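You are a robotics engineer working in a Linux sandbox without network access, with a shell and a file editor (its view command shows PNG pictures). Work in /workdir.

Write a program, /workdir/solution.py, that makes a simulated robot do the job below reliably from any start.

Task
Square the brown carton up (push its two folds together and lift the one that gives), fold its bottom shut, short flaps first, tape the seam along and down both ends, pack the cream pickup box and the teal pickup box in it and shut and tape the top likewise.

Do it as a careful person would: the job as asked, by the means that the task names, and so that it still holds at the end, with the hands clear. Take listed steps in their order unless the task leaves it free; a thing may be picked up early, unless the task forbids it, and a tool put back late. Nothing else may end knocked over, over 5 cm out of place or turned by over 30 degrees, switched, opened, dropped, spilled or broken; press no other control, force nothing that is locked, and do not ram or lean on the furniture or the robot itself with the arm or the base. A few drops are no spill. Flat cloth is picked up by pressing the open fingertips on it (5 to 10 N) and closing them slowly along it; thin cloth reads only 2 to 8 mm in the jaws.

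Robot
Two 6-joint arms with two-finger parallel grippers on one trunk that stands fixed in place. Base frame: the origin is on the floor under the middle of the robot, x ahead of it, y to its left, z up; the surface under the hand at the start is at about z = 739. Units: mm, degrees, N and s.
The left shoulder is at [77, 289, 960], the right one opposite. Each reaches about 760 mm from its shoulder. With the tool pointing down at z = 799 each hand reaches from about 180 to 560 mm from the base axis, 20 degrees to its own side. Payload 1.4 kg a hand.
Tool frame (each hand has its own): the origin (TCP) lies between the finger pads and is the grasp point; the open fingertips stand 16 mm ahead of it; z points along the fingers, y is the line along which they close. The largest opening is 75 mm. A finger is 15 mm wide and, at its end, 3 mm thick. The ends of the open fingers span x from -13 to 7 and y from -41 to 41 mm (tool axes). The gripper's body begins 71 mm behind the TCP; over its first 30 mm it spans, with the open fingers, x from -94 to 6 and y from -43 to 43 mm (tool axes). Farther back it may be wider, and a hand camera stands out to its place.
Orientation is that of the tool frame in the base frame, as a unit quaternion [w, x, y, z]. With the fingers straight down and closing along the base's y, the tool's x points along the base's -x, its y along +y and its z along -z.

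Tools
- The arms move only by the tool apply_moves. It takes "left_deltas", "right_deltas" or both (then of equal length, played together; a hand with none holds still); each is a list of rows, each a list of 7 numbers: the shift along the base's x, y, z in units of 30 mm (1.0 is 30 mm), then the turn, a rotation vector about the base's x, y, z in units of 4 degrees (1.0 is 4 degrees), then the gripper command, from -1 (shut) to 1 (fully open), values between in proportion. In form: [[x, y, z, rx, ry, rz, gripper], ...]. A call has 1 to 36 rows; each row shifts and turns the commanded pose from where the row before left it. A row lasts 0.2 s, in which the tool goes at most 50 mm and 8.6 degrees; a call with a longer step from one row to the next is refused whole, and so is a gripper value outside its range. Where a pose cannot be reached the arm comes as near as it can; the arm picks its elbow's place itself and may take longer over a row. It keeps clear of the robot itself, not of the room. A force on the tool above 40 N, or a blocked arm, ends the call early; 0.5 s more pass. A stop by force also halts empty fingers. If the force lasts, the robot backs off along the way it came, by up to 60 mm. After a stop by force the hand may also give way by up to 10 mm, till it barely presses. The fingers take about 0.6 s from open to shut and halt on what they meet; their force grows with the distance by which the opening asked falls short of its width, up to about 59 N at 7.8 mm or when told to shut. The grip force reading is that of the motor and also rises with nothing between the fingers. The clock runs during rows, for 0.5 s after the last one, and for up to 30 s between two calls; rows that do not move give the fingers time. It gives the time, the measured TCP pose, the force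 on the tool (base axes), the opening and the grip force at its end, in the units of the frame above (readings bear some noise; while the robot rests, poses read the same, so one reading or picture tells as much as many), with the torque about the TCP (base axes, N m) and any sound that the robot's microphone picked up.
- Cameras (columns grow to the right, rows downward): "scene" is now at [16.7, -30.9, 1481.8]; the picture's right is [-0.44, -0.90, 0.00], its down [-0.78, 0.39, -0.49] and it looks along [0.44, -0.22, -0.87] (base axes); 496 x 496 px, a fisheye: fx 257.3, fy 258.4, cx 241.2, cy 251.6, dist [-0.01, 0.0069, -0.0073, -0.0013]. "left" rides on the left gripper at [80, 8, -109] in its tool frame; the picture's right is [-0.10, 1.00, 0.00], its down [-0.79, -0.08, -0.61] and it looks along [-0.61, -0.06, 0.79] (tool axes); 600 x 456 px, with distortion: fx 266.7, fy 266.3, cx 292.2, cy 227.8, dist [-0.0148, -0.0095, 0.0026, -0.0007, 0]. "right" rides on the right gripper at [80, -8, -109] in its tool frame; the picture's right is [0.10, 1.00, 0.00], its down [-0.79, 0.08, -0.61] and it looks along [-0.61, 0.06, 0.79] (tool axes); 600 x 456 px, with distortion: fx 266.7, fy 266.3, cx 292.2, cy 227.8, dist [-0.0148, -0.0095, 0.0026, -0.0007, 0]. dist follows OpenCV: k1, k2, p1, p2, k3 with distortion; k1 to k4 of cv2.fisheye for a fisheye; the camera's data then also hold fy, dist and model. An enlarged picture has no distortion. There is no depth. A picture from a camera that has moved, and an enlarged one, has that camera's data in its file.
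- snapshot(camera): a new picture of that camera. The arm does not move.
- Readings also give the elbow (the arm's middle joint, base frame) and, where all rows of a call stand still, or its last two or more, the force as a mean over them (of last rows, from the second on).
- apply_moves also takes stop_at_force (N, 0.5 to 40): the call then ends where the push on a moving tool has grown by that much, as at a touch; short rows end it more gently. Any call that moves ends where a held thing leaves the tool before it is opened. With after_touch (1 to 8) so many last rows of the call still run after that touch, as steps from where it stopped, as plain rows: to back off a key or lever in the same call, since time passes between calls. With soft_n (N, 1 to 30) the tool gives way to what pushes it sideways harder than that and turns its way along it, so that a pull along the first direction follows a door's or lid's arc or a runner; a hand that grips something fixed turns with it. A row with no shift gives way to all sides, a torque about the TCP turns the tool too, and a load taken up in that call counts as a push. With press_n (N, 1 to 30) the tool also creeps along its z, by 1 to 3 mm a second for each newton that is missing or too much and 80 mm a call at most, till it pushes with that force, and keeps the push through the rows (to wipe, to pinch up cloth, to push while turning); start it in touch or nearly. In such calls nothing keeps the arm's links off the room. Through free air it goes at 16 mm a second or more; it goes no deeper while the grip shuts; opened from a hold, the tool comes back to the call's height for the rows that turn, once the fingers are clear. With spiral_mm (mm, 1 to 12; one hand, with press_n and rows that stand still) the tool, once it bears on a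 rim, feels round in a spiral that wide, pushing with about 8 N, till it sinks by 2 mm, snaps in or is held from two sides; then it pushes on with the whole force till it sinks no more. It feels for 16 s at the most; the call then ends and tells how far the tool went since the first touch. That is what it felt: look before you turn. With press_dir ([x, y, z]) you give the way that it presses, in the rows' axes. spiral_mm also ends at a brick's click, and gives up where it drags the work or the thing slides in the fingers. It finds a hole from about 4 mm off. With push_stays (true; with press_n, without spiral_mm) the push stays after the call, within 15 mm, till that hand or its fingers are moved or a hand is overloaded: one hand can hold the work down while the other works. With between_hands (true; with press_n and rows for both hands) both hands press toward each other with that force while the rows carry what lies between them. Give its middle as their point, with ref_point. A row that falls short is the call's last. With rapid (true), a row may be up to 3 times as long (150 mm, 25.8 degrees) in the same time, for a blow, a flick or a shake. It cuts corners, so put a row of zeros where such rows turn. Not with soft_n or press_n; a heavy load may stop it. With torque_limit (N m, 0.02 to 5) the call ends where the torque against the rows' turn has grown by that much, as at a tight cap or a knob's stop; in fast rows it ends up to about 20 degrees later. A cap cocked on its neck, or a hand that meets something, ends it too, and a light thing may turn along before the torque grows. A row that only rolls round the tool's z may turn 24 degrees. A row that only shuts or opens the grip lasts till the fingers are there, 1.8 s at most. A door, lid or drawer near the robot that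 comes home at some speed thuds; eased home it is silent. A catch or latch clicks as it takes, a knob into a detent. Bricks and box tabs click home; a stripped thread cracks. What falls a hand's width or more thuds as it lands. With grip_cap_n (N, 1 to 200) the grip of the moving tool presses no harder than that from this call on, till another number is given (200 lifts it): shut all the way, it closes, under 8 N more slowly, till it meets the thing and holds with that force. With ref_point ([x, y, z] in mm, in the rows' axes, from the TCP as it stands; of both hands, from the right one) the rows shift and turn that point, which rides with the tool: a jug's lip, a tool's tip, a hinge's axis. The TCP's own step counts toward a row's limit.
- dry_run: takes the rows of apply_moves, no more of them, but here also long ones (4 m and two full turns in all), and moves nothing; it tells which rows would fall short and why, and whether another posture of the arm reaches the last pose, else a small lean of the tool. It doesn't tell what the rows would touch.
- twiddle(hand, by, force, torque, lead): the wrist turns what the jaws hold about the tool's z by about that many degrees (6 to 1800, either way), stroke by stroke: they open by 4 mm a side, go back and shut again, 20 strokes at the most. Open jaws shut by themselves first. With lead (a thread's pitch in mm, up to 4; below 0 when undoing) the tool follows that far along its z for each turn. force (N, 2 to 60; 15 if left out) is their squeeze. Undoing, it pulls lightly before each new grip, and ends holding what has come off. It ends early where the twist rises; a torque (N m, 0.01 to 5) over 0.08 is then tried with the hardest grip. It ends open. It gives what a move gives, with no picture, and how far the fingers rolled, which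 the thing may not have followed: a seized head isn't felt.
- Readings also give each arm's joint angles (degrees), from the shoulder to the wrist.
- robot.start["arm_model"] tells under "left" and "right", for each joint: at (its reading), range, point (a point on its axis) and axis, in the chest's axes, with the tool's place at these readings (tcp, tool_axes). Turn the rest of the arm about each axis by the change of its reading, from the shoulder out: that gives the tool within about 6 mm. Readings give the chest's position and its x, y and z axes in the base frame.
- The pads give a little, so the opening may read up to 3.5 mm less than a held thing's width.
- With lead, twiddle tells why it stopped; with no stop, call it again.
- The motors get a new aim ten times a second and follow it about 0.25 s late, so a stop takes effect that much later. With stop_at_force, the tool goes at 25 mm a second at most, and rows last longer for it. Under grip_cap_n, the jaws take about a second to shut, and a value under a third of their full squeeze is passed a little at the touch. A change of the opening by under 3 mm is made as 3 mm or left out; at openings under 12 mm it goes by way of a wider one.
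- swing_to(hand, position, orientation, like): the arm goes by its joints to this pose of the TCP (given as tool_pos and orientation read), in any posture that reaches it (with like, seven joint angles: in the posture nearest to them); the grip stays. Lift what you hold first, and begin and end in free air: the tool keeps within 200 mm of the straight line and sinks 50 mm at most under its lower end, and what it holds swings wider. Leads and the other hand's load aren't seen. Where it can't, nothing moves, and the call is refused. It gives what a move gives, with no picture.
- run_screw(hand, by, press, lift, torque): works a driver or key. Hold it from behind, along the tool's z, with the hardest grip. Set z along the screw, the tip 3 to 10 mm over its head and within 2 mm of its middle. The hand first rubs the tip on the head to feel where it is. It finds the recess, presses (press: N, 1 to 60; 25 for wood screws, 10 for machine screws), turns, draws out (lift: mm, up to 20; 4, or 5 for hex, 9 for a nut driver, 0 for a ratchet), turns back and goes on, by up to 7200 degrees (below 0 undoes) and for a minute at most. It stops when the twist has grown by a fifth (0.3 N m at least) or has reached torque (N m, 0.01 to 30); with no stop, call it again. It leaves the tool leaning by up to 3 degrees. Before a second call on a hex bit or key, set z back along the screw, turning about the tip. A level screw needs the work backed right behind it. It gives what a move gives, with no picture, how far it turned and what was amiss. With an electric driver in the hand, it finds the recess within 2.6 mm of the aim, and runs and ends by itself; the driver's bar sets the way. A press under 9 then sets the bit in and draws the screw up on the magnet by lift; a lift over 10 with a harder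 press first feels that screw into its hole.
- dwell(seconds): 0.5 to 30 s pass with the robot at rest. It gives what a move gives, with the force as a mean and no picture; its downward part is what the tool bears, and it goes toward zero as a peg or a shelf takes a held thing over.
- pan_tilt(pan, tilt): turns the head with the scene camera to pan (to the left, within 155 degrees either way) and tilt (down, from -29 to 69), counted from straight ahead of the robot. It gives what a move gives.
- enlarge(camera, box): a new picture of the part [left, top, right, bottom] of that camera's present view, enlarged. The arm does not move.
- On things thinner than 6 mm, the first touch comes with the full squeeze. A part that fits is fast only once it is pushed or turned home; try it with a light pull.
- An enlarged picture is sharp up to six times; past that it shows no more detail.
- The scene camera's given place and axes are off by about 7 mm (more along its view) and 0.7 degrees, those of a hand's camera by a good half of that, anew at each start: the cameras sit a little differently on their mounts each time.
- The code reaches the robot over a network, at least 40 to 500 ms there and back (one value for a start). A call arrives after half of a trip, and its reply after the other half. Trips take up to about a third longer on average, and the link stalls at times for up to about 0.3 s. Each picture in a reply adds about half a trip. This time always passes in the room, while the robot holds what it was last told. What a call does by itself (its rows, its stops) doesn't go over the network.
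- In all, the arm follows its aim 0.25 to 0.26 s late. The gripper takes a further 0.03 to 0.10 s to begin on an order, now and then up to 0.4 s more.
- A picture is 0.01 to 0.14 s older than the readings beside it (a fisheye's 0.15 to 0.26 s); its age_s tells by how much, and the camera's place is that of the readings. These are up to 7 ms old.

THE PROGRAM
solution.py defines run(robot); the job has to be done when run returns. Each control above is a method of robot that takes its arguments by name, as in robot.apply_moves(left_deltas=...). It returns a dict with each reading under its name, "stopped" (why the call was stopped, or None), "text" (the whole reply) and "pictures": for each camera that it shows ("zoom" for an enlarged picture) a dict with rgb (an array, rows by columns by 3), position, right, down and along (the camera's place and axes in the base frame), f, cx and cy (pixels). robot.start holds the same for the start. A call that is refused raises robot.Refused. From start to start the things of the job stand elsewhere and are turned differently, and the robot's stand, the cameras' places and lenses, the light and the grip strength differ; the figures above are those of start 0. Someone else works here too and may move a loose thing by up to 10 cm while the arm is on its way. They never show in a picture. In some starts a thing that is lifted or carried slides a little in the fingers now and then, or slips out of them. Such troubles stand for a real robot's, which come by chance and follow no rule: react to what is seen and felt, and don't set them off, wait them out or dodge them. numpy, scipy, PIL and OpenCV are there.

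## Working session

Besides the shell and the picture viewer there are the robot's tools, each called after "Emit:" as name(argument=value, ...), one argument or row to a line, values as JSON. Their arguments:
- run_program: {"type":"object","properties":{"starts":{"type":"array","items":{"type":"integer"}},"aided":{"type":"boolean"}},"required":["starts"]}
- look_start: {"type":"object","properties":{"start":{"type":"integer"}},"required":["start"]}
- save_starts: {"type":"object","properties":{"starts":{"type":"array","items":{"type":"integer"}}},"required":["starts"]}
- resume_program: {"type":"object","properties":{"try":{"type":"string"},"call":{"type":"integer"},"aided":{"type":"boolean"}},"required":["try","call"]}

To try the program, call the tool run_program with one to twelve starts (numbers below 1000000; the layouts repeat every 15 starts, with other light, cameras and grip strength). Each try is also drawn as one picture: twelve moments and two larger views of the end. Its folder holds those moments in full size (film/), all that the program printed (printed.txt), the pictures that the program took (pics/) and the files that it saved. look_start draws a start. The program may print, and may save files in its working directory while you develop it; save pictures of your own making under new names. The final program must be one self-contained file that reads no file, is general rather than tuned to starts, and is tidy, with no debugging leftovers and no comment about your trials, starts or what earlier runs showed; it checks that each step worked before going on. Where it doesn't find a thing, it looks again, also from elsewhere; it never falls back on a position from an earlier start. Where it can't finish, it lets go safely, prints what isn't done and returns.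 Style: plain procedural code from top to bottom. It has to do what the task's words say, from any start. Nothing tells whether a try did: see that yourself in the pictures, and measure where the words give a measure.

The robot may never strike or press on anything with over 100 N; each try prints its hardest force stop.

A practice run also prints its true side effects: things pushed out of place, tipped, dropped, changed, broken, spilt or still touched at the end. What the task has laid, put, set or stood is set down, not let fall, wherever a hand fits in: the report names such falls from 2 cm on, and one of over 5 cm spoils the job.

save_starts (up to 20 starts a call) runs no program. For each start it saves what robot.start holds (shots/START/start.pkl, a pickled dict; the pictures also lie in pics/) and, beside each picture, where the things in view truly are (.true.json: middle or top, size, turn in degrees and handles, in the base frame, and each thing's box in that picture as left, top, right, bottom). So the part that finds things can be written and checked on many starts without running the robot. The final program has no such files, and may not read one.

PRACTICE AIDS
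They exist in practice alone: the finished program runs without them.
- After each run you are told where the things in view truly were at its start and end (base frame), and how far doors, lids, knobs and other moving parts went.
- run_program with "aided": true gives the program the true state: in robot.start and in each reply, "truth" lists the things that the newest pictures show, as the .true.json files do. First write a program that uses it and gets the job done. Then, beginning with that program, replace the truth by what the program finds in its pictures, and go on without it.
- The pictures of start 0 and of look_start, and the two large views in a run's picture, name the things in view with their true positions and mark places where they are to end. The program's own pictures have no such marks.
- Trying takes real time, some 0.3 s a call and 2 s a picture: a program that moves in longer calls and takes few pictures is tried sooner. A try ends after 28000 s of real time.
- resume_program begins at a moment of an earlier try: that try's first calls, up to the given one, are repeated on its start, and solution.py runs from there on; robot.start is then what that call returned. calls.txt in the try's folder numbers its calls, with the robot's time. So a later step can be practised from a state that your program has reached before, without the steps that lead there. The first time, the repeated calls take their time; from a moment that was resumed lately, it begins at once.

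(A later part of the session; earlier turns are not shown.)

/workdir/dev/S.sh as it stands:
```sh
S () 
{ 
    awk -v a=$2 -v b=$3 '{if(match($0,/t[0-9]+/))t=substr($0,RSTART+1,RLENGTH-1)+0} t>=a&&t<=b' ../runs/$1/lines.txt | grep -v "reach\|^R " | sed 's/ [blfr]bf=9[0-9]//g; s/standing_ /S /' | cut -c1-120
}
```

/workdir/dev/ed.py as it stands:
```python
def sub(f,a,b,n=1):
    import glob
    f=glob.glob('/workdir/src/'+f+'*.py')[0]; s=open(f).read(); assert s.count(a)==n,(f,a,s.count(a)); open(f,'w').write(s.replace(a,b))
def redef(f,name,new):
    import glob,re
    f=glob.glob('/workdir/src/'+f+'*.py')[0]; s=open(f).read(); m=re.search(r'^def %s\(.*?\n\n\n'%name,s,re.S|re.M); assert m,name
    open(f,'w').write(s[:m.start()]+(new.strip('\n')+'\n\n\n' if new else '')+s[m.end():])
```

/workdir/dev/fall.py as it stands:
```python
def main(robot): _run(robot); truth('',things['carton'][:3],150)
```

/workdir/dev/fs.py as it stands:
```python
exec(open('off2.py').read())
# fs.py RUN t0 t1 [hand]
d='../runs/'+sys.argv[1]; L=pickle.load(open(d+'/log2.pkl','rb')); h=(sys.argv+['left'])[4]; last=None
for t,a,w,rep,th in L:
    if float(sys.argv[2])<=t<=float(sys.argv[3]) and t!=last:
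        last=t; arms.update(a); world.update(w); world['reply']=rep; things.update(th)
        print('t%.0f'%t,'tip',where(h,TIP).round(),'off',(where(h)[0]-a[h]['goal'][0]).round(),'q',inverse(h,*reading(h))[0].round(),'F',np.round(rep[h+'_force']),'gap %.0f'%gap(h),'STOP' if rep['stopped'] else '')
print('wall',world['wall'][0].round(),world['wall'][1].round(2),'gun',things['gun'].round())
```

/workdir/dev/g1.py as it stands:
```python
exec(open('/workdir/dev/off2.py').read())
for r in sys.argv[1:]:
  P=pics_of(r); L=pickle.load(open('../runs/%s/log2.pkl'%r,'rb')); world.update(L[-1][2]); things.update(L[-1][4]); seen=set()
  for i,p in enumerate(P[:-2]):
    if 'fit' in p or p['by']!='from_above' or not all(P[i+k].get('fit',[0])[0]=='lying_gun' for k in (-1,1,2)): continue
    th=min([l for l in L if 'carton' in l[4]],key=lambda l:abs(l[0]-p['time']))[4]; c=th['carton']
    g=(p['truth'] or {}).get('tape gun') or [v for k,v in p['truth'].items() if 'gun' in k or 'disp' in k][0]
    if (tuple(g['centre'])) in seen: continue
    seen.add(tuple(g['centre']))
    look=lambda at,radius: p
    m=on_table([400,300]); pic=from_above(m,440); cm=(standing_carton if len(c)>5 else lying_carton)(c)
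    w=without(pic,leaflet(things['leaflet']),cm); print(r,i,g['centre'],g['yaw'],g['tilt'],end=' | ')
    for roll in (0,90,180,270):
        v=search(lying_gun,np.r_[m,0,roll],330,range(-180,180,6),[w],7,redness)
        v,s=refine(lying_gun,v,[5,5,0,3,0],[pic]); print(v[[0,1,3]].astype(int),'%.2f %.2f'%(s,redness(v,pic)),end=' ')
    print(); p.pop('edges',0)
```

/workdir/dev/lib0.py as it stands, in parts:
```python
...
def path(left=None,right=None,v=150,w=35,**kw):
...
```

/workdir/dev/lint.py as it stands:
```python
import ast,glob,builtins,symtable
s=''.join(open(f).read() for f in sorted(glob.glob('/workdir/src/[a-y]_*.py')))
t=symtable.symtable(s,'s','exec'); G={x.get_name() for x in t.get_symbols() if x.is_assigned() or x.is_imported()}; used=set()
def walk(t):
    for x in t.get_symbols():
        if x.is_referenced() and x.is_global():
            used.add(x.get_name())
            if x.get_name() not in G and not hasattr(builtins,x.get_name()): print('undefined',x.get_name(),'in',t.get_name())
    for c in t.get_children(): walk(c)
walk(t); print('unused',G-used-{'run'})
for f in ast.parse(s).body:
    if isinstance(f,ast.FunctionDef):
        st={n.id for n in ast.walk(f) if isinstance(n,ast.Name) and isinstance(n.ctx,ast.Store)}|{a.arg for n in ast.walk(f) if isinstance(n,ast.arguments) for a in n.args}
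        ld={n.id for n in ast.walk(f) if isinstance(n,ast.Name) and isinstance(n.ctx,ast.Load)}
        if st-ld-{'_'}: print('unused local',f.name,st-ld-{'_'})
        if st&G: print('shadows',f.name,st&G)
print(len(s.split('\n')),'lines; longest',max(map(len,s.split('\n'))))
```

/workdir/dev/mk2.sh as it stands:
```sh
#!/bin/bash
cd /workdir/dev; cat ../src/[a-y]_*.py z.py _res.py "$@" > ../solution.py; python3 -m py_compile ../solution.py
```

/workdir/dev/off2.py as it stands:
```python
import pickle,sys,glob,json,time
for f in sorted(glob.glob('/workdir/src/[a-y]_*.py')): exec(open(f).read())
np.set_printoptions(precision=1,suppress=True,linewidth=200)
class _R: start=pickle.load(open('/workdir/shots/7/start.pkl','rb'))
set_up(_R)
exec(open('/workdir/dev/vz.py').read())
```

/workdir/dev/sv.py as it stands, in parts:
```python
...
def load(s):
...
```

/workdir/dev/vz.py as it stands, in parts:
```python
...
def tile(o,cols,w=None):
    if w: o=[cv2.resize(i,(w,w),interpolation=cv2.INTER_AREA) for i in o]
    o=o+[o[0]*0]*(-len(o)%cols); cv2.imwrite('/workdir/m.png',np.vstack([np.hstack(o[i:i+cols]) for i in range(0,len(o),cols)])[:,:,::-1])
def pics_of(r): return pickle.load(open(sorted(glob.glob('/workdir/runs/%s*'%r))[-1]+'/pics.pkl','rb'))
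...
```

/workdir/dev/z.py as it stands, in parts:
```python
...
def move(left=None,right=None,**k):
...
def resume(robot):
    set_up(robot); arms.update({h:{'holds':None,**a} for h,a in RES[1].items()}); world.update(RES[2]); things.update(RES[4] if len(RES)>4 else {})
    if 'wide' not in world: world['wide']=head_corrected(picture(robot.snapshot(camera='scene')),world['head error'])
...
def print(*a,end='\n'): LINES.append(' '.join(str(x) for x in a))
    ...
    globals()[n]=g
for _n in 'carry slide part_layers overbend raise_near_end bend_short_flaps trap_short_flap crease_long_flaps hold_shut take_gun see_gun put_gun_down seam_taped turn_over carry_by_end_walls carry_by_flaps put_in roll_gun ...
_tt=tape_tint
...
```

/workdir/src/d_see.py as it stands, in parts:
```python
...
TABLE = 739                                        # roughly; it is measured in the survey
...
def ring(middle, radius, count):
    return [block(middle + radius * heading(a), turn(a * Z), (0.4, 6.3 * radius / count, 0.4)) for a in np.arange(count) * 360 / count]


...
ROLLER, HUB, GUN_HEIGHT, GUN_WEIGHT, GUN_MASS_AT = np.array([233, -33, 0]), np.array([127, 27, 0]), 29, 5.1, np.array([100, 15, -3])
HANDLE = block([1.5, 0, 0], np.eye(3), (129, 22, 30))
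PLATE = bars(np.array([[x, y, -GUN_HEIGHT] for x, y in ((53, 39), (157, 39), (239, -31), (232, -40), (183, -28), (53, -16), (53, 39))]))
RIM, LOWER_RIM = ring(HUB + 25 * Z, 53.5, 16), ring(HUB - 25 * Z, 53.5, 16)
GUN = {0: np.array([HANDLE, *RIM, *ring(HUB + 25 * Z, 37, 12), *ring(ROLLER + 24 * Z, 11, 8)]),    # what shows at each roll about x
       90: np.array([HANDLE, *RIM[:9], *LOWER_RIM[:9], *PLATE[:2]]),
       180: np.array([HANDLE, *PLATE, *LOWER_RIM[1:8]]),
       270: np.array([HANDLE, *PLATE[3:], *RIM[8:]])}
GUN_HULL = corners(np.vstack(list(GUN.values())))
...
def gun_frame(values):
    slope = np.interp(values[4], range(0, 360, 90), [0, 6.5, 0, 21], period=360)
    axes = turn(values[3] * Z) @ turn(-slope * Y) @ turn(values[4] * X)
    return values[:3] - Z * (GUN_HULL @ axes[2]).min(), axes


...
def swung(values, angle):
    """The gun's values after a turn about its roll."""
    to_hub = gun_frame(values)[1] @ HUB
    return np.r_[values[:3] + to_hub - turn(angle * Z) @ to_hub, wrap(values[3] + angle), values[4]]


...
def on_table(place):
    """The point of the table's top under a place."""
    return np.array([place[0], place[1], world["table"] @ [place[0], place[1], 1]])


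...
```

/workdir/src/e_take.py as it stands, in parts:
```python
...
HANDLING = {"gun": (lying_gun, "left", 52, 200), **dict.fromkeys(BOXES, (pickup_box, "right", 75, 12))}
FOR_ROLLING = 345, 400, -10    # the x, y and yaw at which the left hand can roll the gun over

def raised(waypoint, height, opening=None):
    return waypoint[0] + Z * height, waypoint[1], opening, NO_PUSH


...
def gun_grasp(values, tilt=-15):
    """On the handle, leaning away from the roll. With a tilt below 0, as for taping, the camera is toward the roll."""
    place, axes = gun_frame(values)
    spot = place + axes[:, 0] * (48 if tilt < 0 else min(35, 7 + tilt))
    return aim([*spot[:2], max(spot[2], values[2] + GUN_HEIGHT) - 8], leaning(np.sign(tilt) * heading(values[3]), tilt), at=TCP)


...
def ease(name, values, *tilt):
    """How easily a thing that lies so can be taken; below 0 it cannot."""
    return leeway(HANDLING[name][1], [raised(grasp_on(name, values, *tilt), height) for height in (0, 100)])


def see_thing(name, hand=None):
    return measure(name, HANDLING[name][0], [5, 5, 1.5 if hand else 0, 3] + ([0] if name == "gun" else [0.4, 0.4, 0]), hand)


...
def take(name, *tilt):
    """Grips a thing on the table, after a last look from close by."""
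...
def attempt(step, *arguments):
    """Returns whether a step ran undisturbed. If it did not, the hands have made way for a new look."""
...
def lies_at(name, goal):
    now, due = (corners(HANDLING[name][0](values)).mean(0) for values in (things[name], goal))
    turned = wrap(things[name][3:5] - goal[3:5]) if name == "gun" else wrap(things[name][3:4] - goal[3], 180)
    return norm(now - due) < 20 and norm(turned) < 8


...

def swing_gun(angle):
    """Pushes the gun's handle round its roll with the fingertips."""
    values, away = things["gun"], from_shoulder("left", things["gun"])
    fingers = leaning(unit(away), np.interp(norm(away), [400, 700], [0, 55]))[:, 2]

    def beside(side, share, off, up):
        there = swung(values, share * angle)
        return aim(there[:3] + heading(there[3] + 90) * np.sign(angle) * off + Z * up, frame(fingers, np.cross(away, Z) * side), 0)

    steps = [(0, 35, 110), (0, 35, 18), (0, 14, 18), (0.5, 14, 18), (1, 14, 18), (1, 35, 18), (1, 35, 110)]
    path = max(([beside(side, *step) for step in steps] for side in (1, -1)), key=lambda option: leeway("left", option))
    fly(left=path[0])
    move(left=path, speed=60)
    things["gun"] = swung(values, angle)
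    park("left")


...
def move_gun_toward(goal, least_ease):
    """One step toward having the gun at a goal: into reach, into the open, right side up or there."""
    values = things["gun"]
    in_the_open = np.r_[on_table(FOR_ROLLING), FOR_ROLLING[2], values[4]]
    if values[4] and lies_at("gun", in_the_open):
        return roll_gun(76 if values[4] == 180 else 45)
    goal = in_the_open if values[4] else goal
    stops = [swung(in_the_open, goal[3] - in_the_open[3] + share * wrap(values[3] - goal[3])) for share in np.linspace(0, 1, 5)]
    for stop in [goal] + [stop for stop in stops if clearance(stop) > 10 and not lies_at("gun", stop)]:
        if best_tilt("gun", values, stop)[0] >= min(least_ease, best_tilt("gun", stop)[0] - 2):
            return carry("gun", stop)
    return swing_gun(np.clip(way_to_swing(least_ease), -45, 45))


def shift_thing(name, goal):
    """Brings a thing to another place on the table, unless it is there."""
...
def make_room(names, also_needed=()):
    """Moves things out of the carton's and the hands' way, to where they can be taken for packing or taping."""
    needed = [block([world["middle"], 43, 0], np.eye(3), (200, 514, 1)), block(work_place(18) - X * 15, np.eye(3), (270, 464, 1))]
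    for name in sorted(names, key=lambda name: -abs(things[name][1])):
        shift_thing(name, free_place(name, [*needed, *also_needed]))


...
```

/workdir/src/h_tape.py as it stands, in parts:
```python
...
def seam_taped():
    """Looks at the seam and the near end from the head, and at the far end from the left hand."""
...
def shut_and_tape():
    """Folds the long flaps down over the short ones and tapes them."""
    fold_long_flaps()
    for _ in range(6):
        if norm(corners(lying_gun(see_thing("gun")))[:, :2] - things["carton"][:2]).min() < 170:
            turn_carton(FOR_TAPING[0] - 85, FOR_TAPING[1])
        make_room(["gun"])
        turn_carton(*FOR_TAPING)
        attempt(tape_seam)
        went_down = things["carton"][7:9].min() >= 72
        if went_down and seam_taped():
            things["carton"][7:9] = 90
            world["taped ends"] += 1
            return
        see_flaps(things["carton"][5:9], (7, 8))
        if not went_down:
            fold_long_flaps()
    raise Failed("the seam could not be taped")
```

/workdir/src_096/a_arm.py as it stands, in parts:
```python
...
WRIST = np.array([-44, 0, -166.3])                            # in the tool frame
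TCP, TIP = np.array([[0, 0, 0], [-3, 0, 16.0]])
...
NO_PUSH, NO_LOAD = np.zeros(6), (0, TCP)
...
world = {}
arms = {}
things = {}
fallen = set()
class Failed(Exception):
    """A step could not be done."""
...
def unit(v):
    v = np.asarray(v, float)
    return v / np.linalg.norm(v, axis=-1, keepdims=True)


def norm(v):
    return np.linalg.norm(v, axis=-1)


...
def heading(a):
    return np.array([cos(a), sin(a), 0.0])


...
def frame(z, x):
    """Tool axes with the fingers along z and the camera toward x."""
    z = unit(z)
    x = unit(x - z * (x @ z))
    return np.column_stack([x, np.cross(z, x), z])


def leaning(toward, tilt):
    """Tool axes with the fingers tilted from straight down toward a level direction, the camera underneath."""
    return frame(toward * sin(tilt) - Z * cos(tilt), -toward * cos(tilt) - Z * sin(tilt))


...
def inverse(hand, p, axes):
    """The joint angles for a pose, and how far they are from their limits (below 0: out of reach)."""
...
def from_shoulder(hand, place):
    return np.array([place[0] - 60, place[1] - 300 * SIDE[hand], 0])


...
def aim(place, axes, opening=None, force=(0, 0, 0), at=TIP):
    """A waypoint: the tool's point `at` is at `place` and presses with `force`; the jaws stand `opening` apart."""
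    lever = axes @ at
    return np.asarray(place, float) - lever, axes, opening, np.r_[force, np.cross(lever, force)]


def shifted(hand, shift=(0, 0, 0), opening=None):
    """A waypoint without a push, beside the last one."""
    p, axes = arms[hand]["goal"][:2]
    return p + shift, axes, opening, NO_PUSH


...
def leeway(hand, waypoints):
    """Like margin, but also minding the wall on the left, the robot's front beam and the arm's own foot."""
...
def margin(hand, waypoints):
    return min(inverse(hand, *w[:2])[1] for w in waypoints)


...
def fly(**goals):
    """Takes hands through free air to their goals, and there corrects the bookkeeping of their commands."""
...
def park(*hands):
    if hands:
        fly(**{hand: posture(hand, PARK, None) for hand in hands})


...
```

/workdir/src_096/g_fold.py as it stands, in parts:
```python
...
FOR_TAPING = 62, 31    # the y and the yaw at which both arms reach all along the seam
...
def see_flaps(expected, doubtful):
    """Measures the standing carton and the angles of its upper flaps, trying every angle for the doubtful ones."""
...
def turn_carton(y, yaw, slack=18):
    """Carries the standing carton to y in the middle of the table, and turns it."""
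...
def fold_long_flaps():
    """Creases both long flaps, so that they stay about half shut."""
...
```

```bash
cd /workdir/dev; . S.sh; S 097_start29 700 1000 | cut -c1-130 | grep -v "heard" | head -40; grep -c swing_gun ../runs/097_start29/lines.txt; python3 fs.py 097_start29 760 850 | cut -c1-130 | head -12
```

```text
t704 #0 S 383 42 840 31 90 93 94 54 53 2 -2 -0 3 0.40 bbf=53 fbf=53 lw=91
t704 #1 S 383 42 840 31 90 94 94 54 53 1 -2 -0 3 0.42 bbf=53 fbf=53 lw=91
t704 #2 lying_gun 682 115 721 -165 270 0.38 T 135 176 z758
t704 #4 lying_gun 328 328 721 -45 0 0.22 T 135 176 z758
t704 #5 lying_gun 294 271 721 -8 90 0.21 T 135 176 z758
t704 #6 lying_gun 509 149 721 -226 180 0.35 T 135 176 z758
t704 #7 lying_gun 491 266 721 -169 270 0.22 T 135 176 z758
> t704 carry_by_end_walls 
t725 #8 S 383 42 840 31 90 93 94 54 53 0 -2 -0 3 0.43 bbf=53 fbf=53 lw=91
t738 #9 S 376 -20 840 32 92 94 94 54 53 0 -2 -1 2 0.40 bbf=53 fbf=53 lw=93
t738 #10 lying_gun 508 149 721 -226 180 0.37 T 135 176 z758
> t738 carry gun
t749 #13 lying_gun 509 149 725 -225 180 0.39 T 135 176 z758
t749 #15 lying_gun 508 149 722 -226 180 0.36 T 135 176 z758
t760 #16 lying_gun 511 152 727 -223 180 0.35 T 135 175 z758
t760 #18 lying_gun 506 148 724 -225 180 0.38 T 136 176 z758
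t772 #19 lying_gun 509 150 728 -223 180 0.39 T 136 176 z758
t772 #21 lying_gun 505 146 726 -225 180 0.37 T 136 176 z758
t784 #22 lying_gun 510 151 727 -223 180 0.35 T 136 176 z758
t784 #24 lying_gun 505 147 726 -225 180 0.39 T 136 176 z758
t796 #25 lying_gun 508 149 725 -224 180 0.32 T 136 176 z758
t796 #27 lying_gun 505 147 726 -225 180 0.37 T 136 176 z758
t808 #28 lying_gun 510 151 727 -223 180 0.34 T 136 176 z758
t808 #30 lying_gun 504 146 728 -225 180 0.38 T 136 176 z758
!!! back_out t818 the gun could not be gripped
t824 #31 lying_gun 504 146 728 -224 180 0.42 T 136 176 z758
> t824 carry gun
t831 #33 lying_gun 509 150 728 -223 180 0.38 T 136 176 z758
t831 #35 lying_gun 503 145 730 -225 180 0.41 T 136 176 z758
t842 #36 lying_gun 509 150 728 -223 180 0.37 T 136 176 z758
t842 #38 lying_gun 503 145 730 -225 180 0.38 T 136 176 z758
t854 #39 lying_gun 509 152 729 -223 180 0.38 T 136 176 z758
t854 #41 lying_gun 503 145 730 -225 180 0.40 T 136 176 z758
t865 #42 lying_gun 509 149 727 -224 180 0.36 T 136 176 z758
t865 #44 lying_gun 502 145 731 -225 180 0.41 T 136 176 z758
t876 #45 lying_gun 509 151 729 -223 180 0.37 T 136 176 z758
t876 #47 lying_gun 502 145 731 -225 180 0.41 T 136 176 z758
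t887 #48 lying_gun 508 152 730 -223 180 0.36 T 136 176 z758
t887 #50 lying_gun 501 144 732 -225 180 0.40 T 136 176 z758
!!! back_out t897 the gun could not be gripped
0
t760 tip [473. 183. 807.] off [-2.  1. -4.] q [-20.  56.  56.  70.   2.  30.] F [ 0. -0. -1.] gap 52 
t767 tip [477. 181. 775.] off [ 3. -1. 33.] q [-20.  57.  62.  61.   2.  30.] F [ 0. -0.  8.] gap 52 
t769 tip [477. 181. 775.] off [ 3. -1. 46.] q [-20.  57.  63.  60.   2.  30.] F [-0. -1. 15.] gap 52 
t770 tip [474. 179. 816.] off [ 0. -2.  3.] q [-20.  55.  57.  69.   1.  30.] F [ 0. -0. -1.] gap 52 
t772 tip [474. 179. 816.] off [ 0. -3.  2.] q [-20.  55.  57.  69.   1.  29.] F [ 0. -1. -1.] gap 52 
t779 tip [477. 181. 775.] off [ 4.  1. 30.] q [-20.  57.  62.  61.   2.  29.] F [ 0. -1. 11.] gap 52 
t780 tip [477. 181. 774.] off [ 5.  1. 44.] q [-20.  58.  62.  61.   3.  29.] F [ 2. -3. 16.] gap 52 
t782 tip [474. 177. 819.] off [ 1. -2.  4.] q [-20.  54.  57.  70.   1.  29.] F [ 0. -0. -1.] gap 52 
t784 tip [474. 177. 819.] off [ 1. -3.  3.] q [-20.  54.  57.  70.   1.  29.] F [ 0.  0. -1.] gap 52 
t791 tip [474. 178. 775.] off [ 2. -1. 30.] q [-20.  58.  61.  62.   1.  29.] F [ 0. -1. 12.] gap 52 
t792 tip [476. 180. 775.] off [ 3.  0. 44.] q [-20.  58.  61.  62.   2.  29.] F [ 0. -3. 16.] gap 52 
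t794 tip [471. 177. 814.] off [-1. -2. -1.] q [-20.  56.  56.  70.   1.  29.] F [-1. -0. -1.] gap 52 
```

```bash
cd /workdir/dev; cat > _e.py <<'E'
from ed import *
sub('d','[0, 6.5, 0, 21]','[0, 6.5, 4, 21]')
sub('e','''    spot = place + axes[:, 0] * (48 if tilt < 0 else min(35, 7 + tilt))
''','''    spot = place + axes[:, 0] * np.interp(tilt, [-5, 15, 28], [33, 19, 23] if values[4] else [48, 22, 35])
''')
sub('e','''def see_thing(name, hand=None):
''','''def see_thing(name, hand=None):
    things[name] = np.r_[on_table(things[name]), things[name][3:]]
''')
E
python3 _e.py; cat > f21.py <<'E'
_mgt=move_gun_toward; N_=[0]
def move_gun_toward(*a):
    N_[0]+=1
    if N_[0]>8: raise Failed('enough')
    return _mgt(*a)
def tape_seam(): raise Failed('recovered')
def main(robot):
    resume(robot); fallen.add('gun'); see_flaps([93,93,50,50],(7,8)); shut_and_tape()
E
./mk2.sh f21.py
```

```text
(no output)
```

Emit:
resume_program(
  try="096_start29",
  call=325,
  aided=true,
)

```text
start 29: the program ran to its end; ended at 878 s after 87 calls; force stops 0; side effects: none; picture: runs/098_start29/film.png
truly, at the start (base frame, mm): cream pickup box middle [401.0, -122.0, 747.0], turned 26.0 degrees; brown carton inside top [316.0, 193.0, 804.0], turned -104.0 degrees; teal pickup box middle [493.0, -18.0, 747.0], turned 155.0 degrees; brown carton left bottom flap middle [287.0, 232.0, 738.0], turned to 0.0 degrees (shut 90.0, open 0.0); brown carton left wall middle [362.0, 213.0, 738.0], turned to 2.0 degrees (shut 90.0, open 0.0); brown carton front bottom flap middle [276.0, 204.0, 732.0], turned to 0.0 degrees (shut 90.0, open 0.0); red jack plug middle [517.0, -498.0, 772.0], turned -92.0 degrees; yellow jack plug middle [519.0, -438.0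, 772.0], turned -92.0 degrees; green jack plug middle [521.0, -378.0, 772.0], turned -92.0 degrees; brown carton left top flap middle [437.0, 193.0, 738.0], turned to 0.0 degrees (shut 90.0, open 0.0); brown carton front top flap middle [433.0, 163.0, 732.0], turned to 0.0 degrees (shut 90.0, open 0.0); brown carton back bottom flap middle [241.0, 68.0, 741.0], turned to 0.0 degrees (shut 90.0, open 0.0); brown carton back wall middle [320.0, 48.0, 741.0], turned to 178.0 degrees (shut 90.0, open 0.0); brown carton back top flap middle [399.0, 28.0, 741.0], turned to 0.0 degrees (shut 90.0, open 0.0); brown carton right top flap middle [387.0, -1.0, 734.0], turned to -0.0 degrees (shut 90.0, open 0.0); red tape gun middle [469.0, 512.0, 759.0], turned -22.0 degrees
truly, at the end (base frame, mm): brown carton middle [344.0, 37.0, 847.0], turned -149.0 degrees; cream pickup box middle [489.0, -273.0, 747.0], turned 27.0 degrees; teal pickup box middle [381.0, -282.0, 747.0], turned 155.0 degrees; red tape gun middle [493.0, 360.0, 817.0], turned -3.0 degrees; green jack plug middle [521.0, -378.0, 772.0], turned -92.0 degrees; yellow jack plug middle [519.0, -438.0, 772.0], turned -92.0 degrees; red jack plug middle [517.0, -498.0, 772.0], turned -92.0 degrees; brown carton back bottom flap middle [410.0, -58.0, 914.0], turned to 53.1 degrees (shut 90.0, open 0.0); brown carton back wall middle [425.0, -82.0, 847.0], turned to 87.4 degrees (shut 90.0, open 0.0); brown carton right bottom flap middle [327.0, -56.0, 886.0], turned to 93.9 degrees (shut 90.0, open 0.0); brown carton right wall middle [298.0, -76.0, 847.0], turned to 92.6 degrees (shut 90.0, open 0.0); brown carton front bottom flap middle [359.0, 13.0, 914.0], turned to 53.3 degrees (shut 90.0, open 0.0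); brown carton left bottom flap middle [442.0, 11.0, 886.0], turned to 93.4 degrees (shut 90.0, open 0.0); brown carton left wall middle [472.0, 31.0, 847.0], turned to 92.6 degrees (shut 90.0, open 0.0); brown carton back top flap middle [425.0, -81.0, 765.0], turned to 1.3 degrees (shut 90.0, open 0.0); brown carton right top flap middle [298.0, -76.0, 769.0], turned to -0.0 degrees (shut 90.0, open 0.0)
truly, parts that move: brown carton left bottom flap turns from 90 (shut) to 0 (open) degrees: 0 at the start, 0 to 93.4 on the way, 93.4 at the end; brown carton left wall turns from 90 (shut) to 0 (open) degrees: 2 at the start, 2 to 92.6 on the way, 92.6 at the end; brown carton front bottom flap turns from 90 (shut) to 0 (open) degrees: 0 at the start, 0 to 53.3 on the way, 53.3 at the end; brown carton left top flap turns from 90 (shut) to 0 (open) degrees: 0 at the start, 0 to 0 on the way, 0 at the end; brown carton front top flap turns from 90 (shut) to 0 (open) degrees: 0 at the start, 0 to 0.7 on the way, 0.6 at the end; brown carton back bottom flap turns from 90 (shut) to 0 (open) degrees: 0 at the start, 0 to 53.2 on the way, 53.1 at the end; brown carton back wall turns from 90 (shut) to 0 (open) degrees: 178 at the start, 87.4 to 178 on the way, 87.4 at the end; brown carton back top flap turns from 90 (shut) to 0 (open) degrees: 0 at the start, 0 to 2 on the way, 1.3 at the end
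FAILED the gun was lost from sight
```

```bash
cd /workdir/dev; . S.sh; S 098_start29 738 2000 | cut -c1-130 | head -70
```

```text
t747 #13 lying_gun 508 147 721 -225 180 0.35 T 135 176 z758
t747 #15 lying_gun 503 145 728 -225 180 0.41 T 135 176 z758
t767 #16 lying_gun 382 251 723 62 180 0.33 T 63 176 z758
t767 #18 lying_gun 206 151 722 84 180 0.25 T 63 176 z758
t776 #19 lying_gun 381 251 723 63 180 0.51 T 63 176 z758
t779 #20 lying_gun 381 251 723 63 180 0.52 T 63 176 z758
> t779 carry gun
t783 #21 lying_gun 382 253 722 63 180 0.50 T 63 176 z758
t799 #22 lying_gun 345 403 722 -10 180 0.48 T -10 176 z758
t802 #23 lying_gun 347 405 723 -10 180 0.47 T -10 174 z758
> t802 roll_gun 
t805 #24 lying_gun 339 408 726 -10 180 0.49 T -10 174 z758
t823 #25 lying_gun 386 369 723 -10 180 0.17 T -3 90 z817
t823 #27 lying_gun 529 549 723 246 0 0.18 T -3 90 z817
t823 #28 lying_gun 532 453 723 -94 90 0.20 T -3 90 z817
t823 #29 lying_gun 479 316 723 103 180 0.22 T -3 90 z817
t823 #30 lying_gun 557 499 723 -105 270 0.23 T -3 90 z817
t837 #31 lying_gun 390 371 723 -11 180 0.18 T -3 90 z817
t837 #33 lying_gun 484 568 723 274 0 0.19 T -3 90 z817
t837 #34 lying_gun 533 453 723 -94 90 0.19 T -3 90 z817
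t837 #35 lying_gun 479 316 723 103 180 0.22 T -3 90 z817
t837 #36 lying_gun 557 487 723 256 270 0.24 T -3 90 z817
t851 #37 lying_gun 390 372 723 -11 180 0.18 T -3 90 z817
t851 #39 lying_gun 487 558 723 -98 0 0.17 T -3 90 z817
t851 #40 lying_gun 532 452 723 -94 90 0.20 T -3 90 z817
t851 #41 lying_gun 480 316 723 104 180 0.23 T -3 90 z817
t851 #42 lying_gun 557 487 723 256 270 0.25 T -3 90 z817
t864 #43 lying_gun 391 375 723 -13 180 0.20 T -3 90 z817
t864 #45 lying_gun 488 557 723 -98 0 0.17 T -3 90 z817
t864 #46 lying_gun 527 450 723 -91 90 0.17 T -3 90 z817
t864 #47 lying_gun 480 316 723 104 180 0.21 T -3 90 z817
t864 #48 lying_gun 557 486 723 256 270 0.25 T -3 90 z817
FAILED the gun was lost from sight
```

```bash
cd /workdir/dev; python3 - <<'E'
exec(open('/workdir/dev/off2.py').read())
P=pics_of('098_start29'); print([ (k,v) for k,v in P[25]['truth'].items() if 'gun' in k])
a=P[25]['rgb']; tile([cv2.resize(P[23]['rgb'][100:400,100:400],(600,600)),cv2.resize(a[80:380,100:400],(600,600))],2)
E
python3 fs.py 098_start29 806 823 | cut -c1-130
```

```text
[('red tape gun', {'name': 'red tape gun', 'centre': [493.0, 360.0, 817.0], 'size': [307.0, 125.0, 58.0], 'yaw': -3.0, 'tilt': 90, 'foot_top_z': [661.0, 973.0], 'handles': [[444.0, 363.0, 899.0]]})]
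t808 tip [363. 404. 745.] off [-1.  1. -1.] q [ 19.  25. 128.  11.  -9.  33.] F [ 1. -0.  0.] gap 52 
t810 tip [363. 404. 731.] off [-2.  1. -1.] q [ 19.  27. 128.   8.  -9.  33.] F [ 1. -0.  1.] gap 52 
t812 tip [363. 404. 731.] off [-2.  1. -1.] q [ 19.  28. 128.   8.  -9.  33.] F [-0. -1.  1.] gap 22 
t815 tip [366. 421. 777.] off [0. 2. 1.] q [-13.  52. 144. -72.  74.  36.] F [-1. -0. -2.] gap 22 
t820 tip [337. 357. 913.] off [-0.  1. -3.] q [-27.  18. 129.  44.  79. -31.] F [ 1. -1. -2.] gap 46 
wall [436. 689. 725.] [0.1 1.  0. ] gun [339. 408. 726. -10. 180.]
```

View /workdir/m.png

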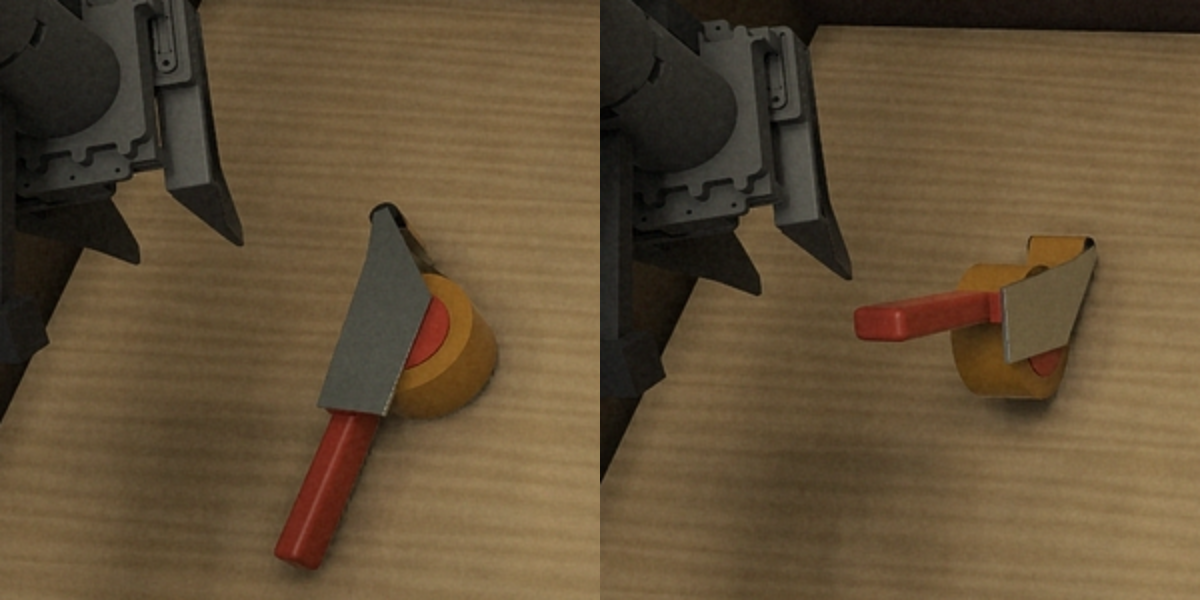

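```bash
cd /workdir/dev; cat > _e.py <<'E'
from ed import *
sub('d','np.interp(values[4], range(0, 360, 90), [0, 6.5, 4, 21], period=360)','np.interp(values[4], list(GUN), [21, 0, 6.5, 4, -50])')
sub('d','''GUN = {0: np.array([HANDLE, *RIM, *ring(HUB + 25 * Z, 37, 12), *ring(ROLLER + 24 * Z, 11, 8)]),    # what shows at each roll about x
''','''# What shows of it in each way that it can rest, by its turn about x. At -90 it stands on its roll and handle, at 270 on its roll and roller.
GUN = {-90: np.array([HANDLE, *PLATE[3:], *RIM[8:]]),
       0: np.array([HANDLE, *RIM, *ring(HUB + 25 * Z, 37, 12), *ring(ROLLER + 24 * Z, 11, 8)]),
''')
sub('d','270: np.array([HANDLE, *PLATE[3:], *RIM[8:]])}','270: np.array([HANDLE, *PLATE[3:], *RIM[6:14], *LOWER_RIM[5:8]])}')
E
python3 _e.py; cat > _e.py <<'E'
exec(open('/workdir/dev/off2.py').read())
L=pickle.load(open('../runs/098_start29/log2.pkl','rb')); l=L[-1]; world.update(l[2]); things.update(l[4]); arms.update(l[1]); world['wall']=(np.array([435,542,730.]),Y)
R=[]
for x,y,yaw,tilt,dy in itertools.product((350,380,410),(380,410,440),(-10,-25,-40),(-15,15,28),(0,-20,-40)):
    v=np.r_[on_table([x,y]),yaw,180]; p,axes=gun_grasp(v,tilt)[:2]; place,ga=gun_frame(v); path=[]
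    for s in np.linspace(0,1,7):
        n,na=gun_frame(v+s*np.array([0,0,0,dy,90])); path.append(aim(n+na@ga.T@(p-place),na@ga.T@axes,at=TCP))
    path.append((path[-1][0]-70*path[-1][1][:,2],path[-1][1])); path.append(raised(path[-1],110))
    m=min(leeway('left',path),ease('gun',v,tilt)); Q=np.array([inverse('left',*w[:2])[0] for w in path]); wr=path[-2][0]+path[-2][1]@WRIST
    R.append((m,x,y,yaw,tilt,dy,Q[6].round(),wr.round(),abs(np.diff(Q,axis=0)).max().round()))
for r in sorted([r for r in R if r[0]>6 and r[7][1]>240],key=lambda r:(abs(r[5]),-r[0]))[:14]: print('%.0f'%r[0],*r[1:])
E
python3 _e.py; sed -i 's/for roll in (0,90,180,270)/for roll in GUN/' g1.py; python3 g1.py 098_start29 | tail -1
```

```text
098_start29 26 [493.0, 360.0, 817.0] -3.0 90 | [ 516  453 -112] 0.20 0.61 [ 540  549 -111] 0.16 0.36 [532 451 -94] 0.21 0.52 [481 318 103] 0.24 0.50 [434 363  -1] 0.46 0.49 
```

```bash
cd /workdir/dev; python3 - <<'E'
s=open('_e.py').read()
s=s.replace("(350,380,410),(380,410,440),(-10,-25,-40),(-15,15,28),(0,-20,-40)","(350,390,430),(380,420,460),(5,-10,-25,-40),(-15,15),(20,0,-20,-40,-60)")
s=s.replace("sorted([r for r in R if r[0]>6 and r[7][1]>240],key=lambda r:(abs(r[5]),-r[0]))[:14]","[max([r for r in R if r[4]==t and r[5]==d],key=lambda r:r[0]) for t in (-15,15) for d in (20,0,-20,-40,-60)]")
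s=s.replace("Q[6].round(),","Q[6].round(),Q[8].round(),round(margin('left',path)),")
exec(s)
E
```

```text
-4 350 420 -40 -15 20 [ -4.  24. 166. -79.  66. -59.] [ -23.  -20.  146.   27.   81. -104.] -4 [241. 223. 934.] 68.0
-3 430 420 -40 -15 0 [  5.  31. 158. -88.  38. -47.] [ -8. -21. 160. -36.  50. -51.] -2 [260. 273. 933.] 54.0
-12 430 460 -25 -15 -20 [ 16.  31. 157. -90.  21. -44.] [  8. -24. 163. -39.  29. -45.] -11 [248. 328. 933.] 60.0
-12 430 420 -40 -15 -40 [ 29.  31. 159. -91. -26. -36.] [ 39. -26. 164. -37. -35. -34.] -11 [205. 416. 933.] 61.0
-8 430 380 -40 -15 -60 [ 31.  30. 156. -83. -47. -31.] [ 44. -16. 156. -33. -60. -26.] -4 [217. 454. 933.] 47.0
9 350 380 -40 15 20 [-19.  36. 149. -48.  79.  93.] [-34.  22. 121.  77.  79.   8.] 9 [278. 151. 879.] 102.0
8 350 420 -10 15 0 [-11.  37. 143. -37.  79.  88.] [-25.  25. 116.  80.  79.   8.] 8 [319. 182. 879.] 96.0
7 430 380 5 15 -20 [-15.  43. 125. -30.  79.  91.] [-26.  33. 100.  70.  81.  25.] 7 [378. 145. 877.] 81.0
-5 390 380 5 15 -40 [-16.  46. 153. -90.  63. 123.] [-31.  -2. 154. -24.  76. 102.] -5 [261. 177. 878.] 77.0
-29 430 380 5 15 -60 [  -8.   51.  155. -106.   36.  133.] [-20.  -5. 170. -62.  48. 130.] -29 [240. 233. 877.] 58.0
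```

```bash
cd /workdir/dev; cat > _e.py <<'E'
from ed import *
sub('d','list(GUN), [21','[-90, 0, 90, 180, 255], [21')
sub('e','FOR_ROLLING = 345, 400, -10 ','FOR_ROLLING = 355, 410, -14 ')
redef('e','roll_gun','''
def roll_gun():
    """Rolls the gun from its wrong side up onto its roll and roller."""
    take("gun", 15)
    values, (p, axes, _, _), path = things["gun"], arms["left"]["goal"], []
    place, gun_axes = gun_frame(values)
    for angle in np.linspace(0, 78, 7):
        new_place, new_axes = gun_frame(values + [0, 0, 0, 0, angle])
        path.append(aim(new_place + new_axes @ gun_axes.T @ (p - place), new_axes @ gun_axes.T @ axes, at=TCP))
    move(left=path, speed=60)
    arms["left"].update(holds=None, load=NO_LOAD)
    fallen.add("gun")
    back = -60 * path[-1][1][:, 2]
    move(left=[shifted("left", opening=opening) for opening in (30, 30, 45, 60, 75)] + [shifted("left", back + Z * up) for up in (0, 110)], speed=60)
    park("left")


def poke(points):
    """Lowers the left fingertips to the first of some points, takes them through the others and parks them."""
    away, points = from_shoulder("left", np.mean(points, 0)), [points[0] + Z * 90, *points, points[-1] + Z * 90]
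    fingers = leaning(unit(away), np.interp(norm(away) + points[1][2] - TABLE, [410, 710], [0, 55]))[:, 2]
    path = max(([aim(point, frame(fingers, np.cross(away, Z) * side), 0) for point in points] for side in (1, -1)),
               key=lambda option: leeway("left", option))
    fly(left=path[0])
    move(left=path, speed=60)
    park("left")


def tip_gun():
    """Tips the gun from its edge onto its plate."""
    place, axes = gun_frame(things["gun"])
    fallen.add("gun")
    poke([place + axes @ (HUB + Z * out) + Z * up for out, up in ((55, 40), (30, 40), (5, 50), (-25, 52), (-50, 45))])
''')
redef('e','swing_gun','''
def swing_gun(angle):
    """Pushes the gun's handle round its roll."""
    stages = [(swung(things["gun"], share * angle), off) for share, off in ((0, 35), (0, 14), (0.5, 14), (1, 14), (1, 35))]
    poke([there[:3] + heading(there[3] + 90) * np.sign(angle) * off + Z * 18 for there, off in stages])
    things["gun"] = stages[-1][0]
''')
sub('e','''    if values[4] and lies_at("gun", in_the_open):
        return roll_gun(76 if values[4] == 180 else 45)
''','''    if values[4] % 180:
        return tip_gun()
    if values[4] and lies_at("gun", in_the_open):
        return roll_gun()
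''')
sub('h','''things["carton"][:2]).min() < 170:''','''things["carton"][:2]).min() < 170 or things["gun"][4]:''')
E
python3 _e.py; sed -i "s/roll_gun swing_gun/roll_gun tip_gun swing_gun/" z.py; ./mk2.sh f21.py
```

```text
(no output)
```

Emit:
resume_program(
  try="096_start29",
  call=325,
  aided=true,
)

```text
start 29: the program ran to its end; ended at 909 s after 101 calls; force stops 0; side effects: none; picture: runs/099_start29/film.png
truly, at the start (base frame, mm): cream pickup box middle [401.0, -122.0, 747.0], turned 26.0 degrees; brown carton inside top [316.0, 193.0, 804.0], turned -104.0 degrees; teal pickup box middle [493.0, -18.0, 747.0], turned 155.0 degrees; brown carton left bottom flap middle [287.0, 232.0, 738.0], turned to 0.0 degrees (shut 90.0, open 0.0); brown carton left wall middle [362.0, 213.0, 738.0], turned to 2.0 degrees (shut 90.0, open 0.0); brown carton front bottom flap middle [276.0, 204.0, 732.0], turned to 0.0 degrees (shut 90.0, open 0.0); red jack plug middle [517.0, -498.0, 772.0], turned -92.0 degrees; yellow jack plug middle [519.0, -438.0, 772.0], turned -92.0 degrees; green jack plug middle [521.0, -378.0, 772.0], turned -92.0 degrees; brown carton left top flap middle [437.0, 193.0, 738.0], turned to 0.0 degrees (shut 90.0, open 0.0); brown carton front top flap middle [433.0, 163.0, 732.0], turned to 0.0 degrees (shut 90.0, open 0.0); brown carton back bottom flap middle [241.0, 68.0, 741.0], turned to 0.0 degrees (shut 90.0, open 0.0); brown carton back wall middle [320.0, 48.0, 741.0], turned to 178.0 degrees (shut 90.0, open 0.0); brown carton back top flap middle [399.0, 28.0, 741.0], turned to 0.0 degrees (shut 90.0, open 0.0); brown carton right top flap middle [387.0, -1.0, 734.0], turned to -0.0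 degrees (shut 90.0, open 0.0); red tape gun middle [469.0, 512.0, 759.0], turned -22.0 degrees
truly, at the end (base frame, mm): brown carton middle [381.0, 35.0, 847.0], turned -159.0 degrees; cream pickup box middle [489.0, -273.0, 747.0], turned 27.0 degrees; brown carton inside top [407.0, -32.0, 886.0], turned -159.0 degrees; teal pickup box middle [381.0, -282.0, 747.0], turned 155.0 degrees; green jack plug middle [521.0, -378.0, 772.0], turned -92.0 degrees; yellow jack plug middle [519.0, -438.0, 772.0], turned -92.0 degrees; brown carton back bottom flap middle [423.0, -72.0, 914.0], turned to 53.1 degrees (shut 90.0, open 0.0); red jack plug middle [517.0, -498.0, 772.0], turned -92.0 degrees; red tape gun middle [553.0, 264.0, 759.0], turned 80.0 degrees; brown carton back wall middle [433.0, -99.0, 847.0], turned to 89.9 degrees (shut 90.0, open 0.0); brown carton right bottom flap middle [345.0, -55.0, 886.0], turned to 93.9 degrees (shut 90.0, open 0.0); brown carton right wall middle [312.0, -68.0, 847.0], turned to 90.1 degrees (shut 90.0, open 0.0); brown carton front bottom flap middle [391.0, 9.0, 914.0], turned to 53.3 degrees (shut 90.0, open 0.0); brown carton back top flap middle [433.0, -98.0, 765.0], turned to 1.1 degrees (shut 90.0, open 0.0); brown carton left bottom flap middle [469.0, -8.0, 886.0], turned to 93.4 degrees (shut 90.0, open 0.0); brown carton right top flap middle [312.0, -68.0, 769.0], turned to -0.0 degrees (shut 90.0, open 0.0)
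truly, parts that move: brown carton left bottom flap turns from 90 (shut) to 0 (open) degrees: 0 at the start, 0 to 93.4 on the way, 93.4 at the end; brown carton left wall turns from 90 (shut) to 0 (open) degrees: 2 at the start, 2 to 92.6 on the way, 90.1 at the end; brown carton front bottom flap turns from 90 (shut) to 0 (open) degrees: 0 at the start, 0 to 53.3 on the way, 53.3 at the end; brown carton left top flap turns from 90 (shut) to 0 (open) degrees: 0 at the start, 0 to 0 on the way, 0 at the end; brown carton front top flap turns from 90 (shut) to 0 (open) degrees: 0 at the start, 0 to 0.7 on the way, 0.7 at the end; brown carton back bottom flap turns from 90 (shut) to 0 (open) degrees: 0 at the start, 0 to 53.2 on the way, 53.1 at the end; brown carton back wall turns from 90 (shut) to 0 (open) degrees: 178 at the start, 87.4 to 178 on the way, 89.9 at the end; brown carton back top flap turns from 90 (shut) to 0 (open) degrees: 0 at the start, 0 to 2 on the way, 1.1 at the end
FAILED the gun was lost from sight
```

```bash
cd /workdir/dev; . S.sh; S 099_start29 795 2000 | cut -c1-130 | head -50
```

```text
t797 #22 lying_gun 354 412 723 -14 180 0.45 T -15 176 z758
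t800 #23 lying_gun 356 414 723 -15 180 0.49 T -15 175 z758
> t800 roll_gun 
t803 #24 lying_gun 348 419 726 -15 180 0.47 T -15 176 z758
t823 #25 lying_gun 363 495 723 -59 180 0.22 T -9 90 z817
t823 #27 lying_gun 419 486 723 243 -90 0.22 T -9 90 z817
t823 #28 lying_gun 423 593 723 243 0 0.18 T -9 90 z817
t823 #29 lying_gun 385 506 723 -77 90 0.19 T -9 90 z817
t823 #30 lying_gun 411 530 723 -79 180 0.22 T -9 90 z817
t823 #31 lying_gun 350 407 723 -8 270 0.47 T -9 90 z817
> t823 tip_gun 
t851 #32 lying_gun 403 256 723 30 270 0.36 T 40 0 z759
t851 #34 lying_gun 296 191 723 31 -90 0.27 T 40 0 z759
t851 #35 lying_gun 346 194 723 40 0 0.59 T 40 0 z759
t851 #36 lying_gun 408 273 723 220 90 0.30 T 40 0 z759
t851 #37 lying_gun 336 203 723 58 180 0.24 T 40 0 z759
t851 #38 lying_gun 392 247 723 31 270 0.31 T 40 0 z759
> t851 carry gun
t868 #39 lying_gun 346 195 723 41 0 0.59 T 40 0 z759
t885 #40 lying_gun 519 51 719 -286 180 0.32 T 80 0 z759
t885 #42 lying_gun 524 179 721 -250 180 0.21 T 80 0 z759
t892 #43 lying_gun 499 182 720 -275 180 0.22 T 80 0 z759
t892 #45 lying_gun 534 177 719 -260 180 0.23 T 80 0 z759
t898 #46 lying_gun 532 176 721 -260 180 0.23 T 80 0 z759
t903 #48 lying_gun 483 188 721 -283 180 0.24 T 80 0 z759
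t903 #50 lying_gun 534 177 719 -260 180 0.22 T 80 0 z759
FAILED the gun was lost from sight
```

```bash
cd /workdir/dev; cat > _e.py <<'E'
from ed import *
redef('h','shut_and_tape','''
def fetch_gun(place):
    """Brings the fallen gun back to its place, with the carton out of the way."""
    turn_carton(FOR_TAPING[0] - 85, FOR_TAPING[1])
    see_thing("gun")
    shift_thing("gun", place)
    see_flaps(things["carton"][5:9], ())


def shut_and_tape():
    """Folds the long flaps down over the short ones and tapes them."""
    fold_long_flaps()
    for _ in range(7):
        make_room(["gun"])
        turn_carton(*FOR_TAPING)
        gun_place = things["gun"]
        attempt(tape_seam)
        went_down = things["carton"][7:9].min() >= 72
        taped = went_down and seam_taped()
        if not taped:
            see_flaps(things["carton"][5:9], (7, 8))
        if "gun" in fallen:
            fetch_gun(gun_place)
        if taped:
            things["carton"][7:9] = 90
            world["taped ends"] += 1
            return
        if not went_down:
            fold_long_flaps()
    raise Failed("the seam could not be taped")
''')
E
python3 _e.py; python3 lint.py | grep -v shadows; echo "" > _res.py; ./mk2.sh fall.py; cp -r ../src ../src_100
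```

```text
unused set()
unused local search {'pic'}
1935 lines; longest 166
```

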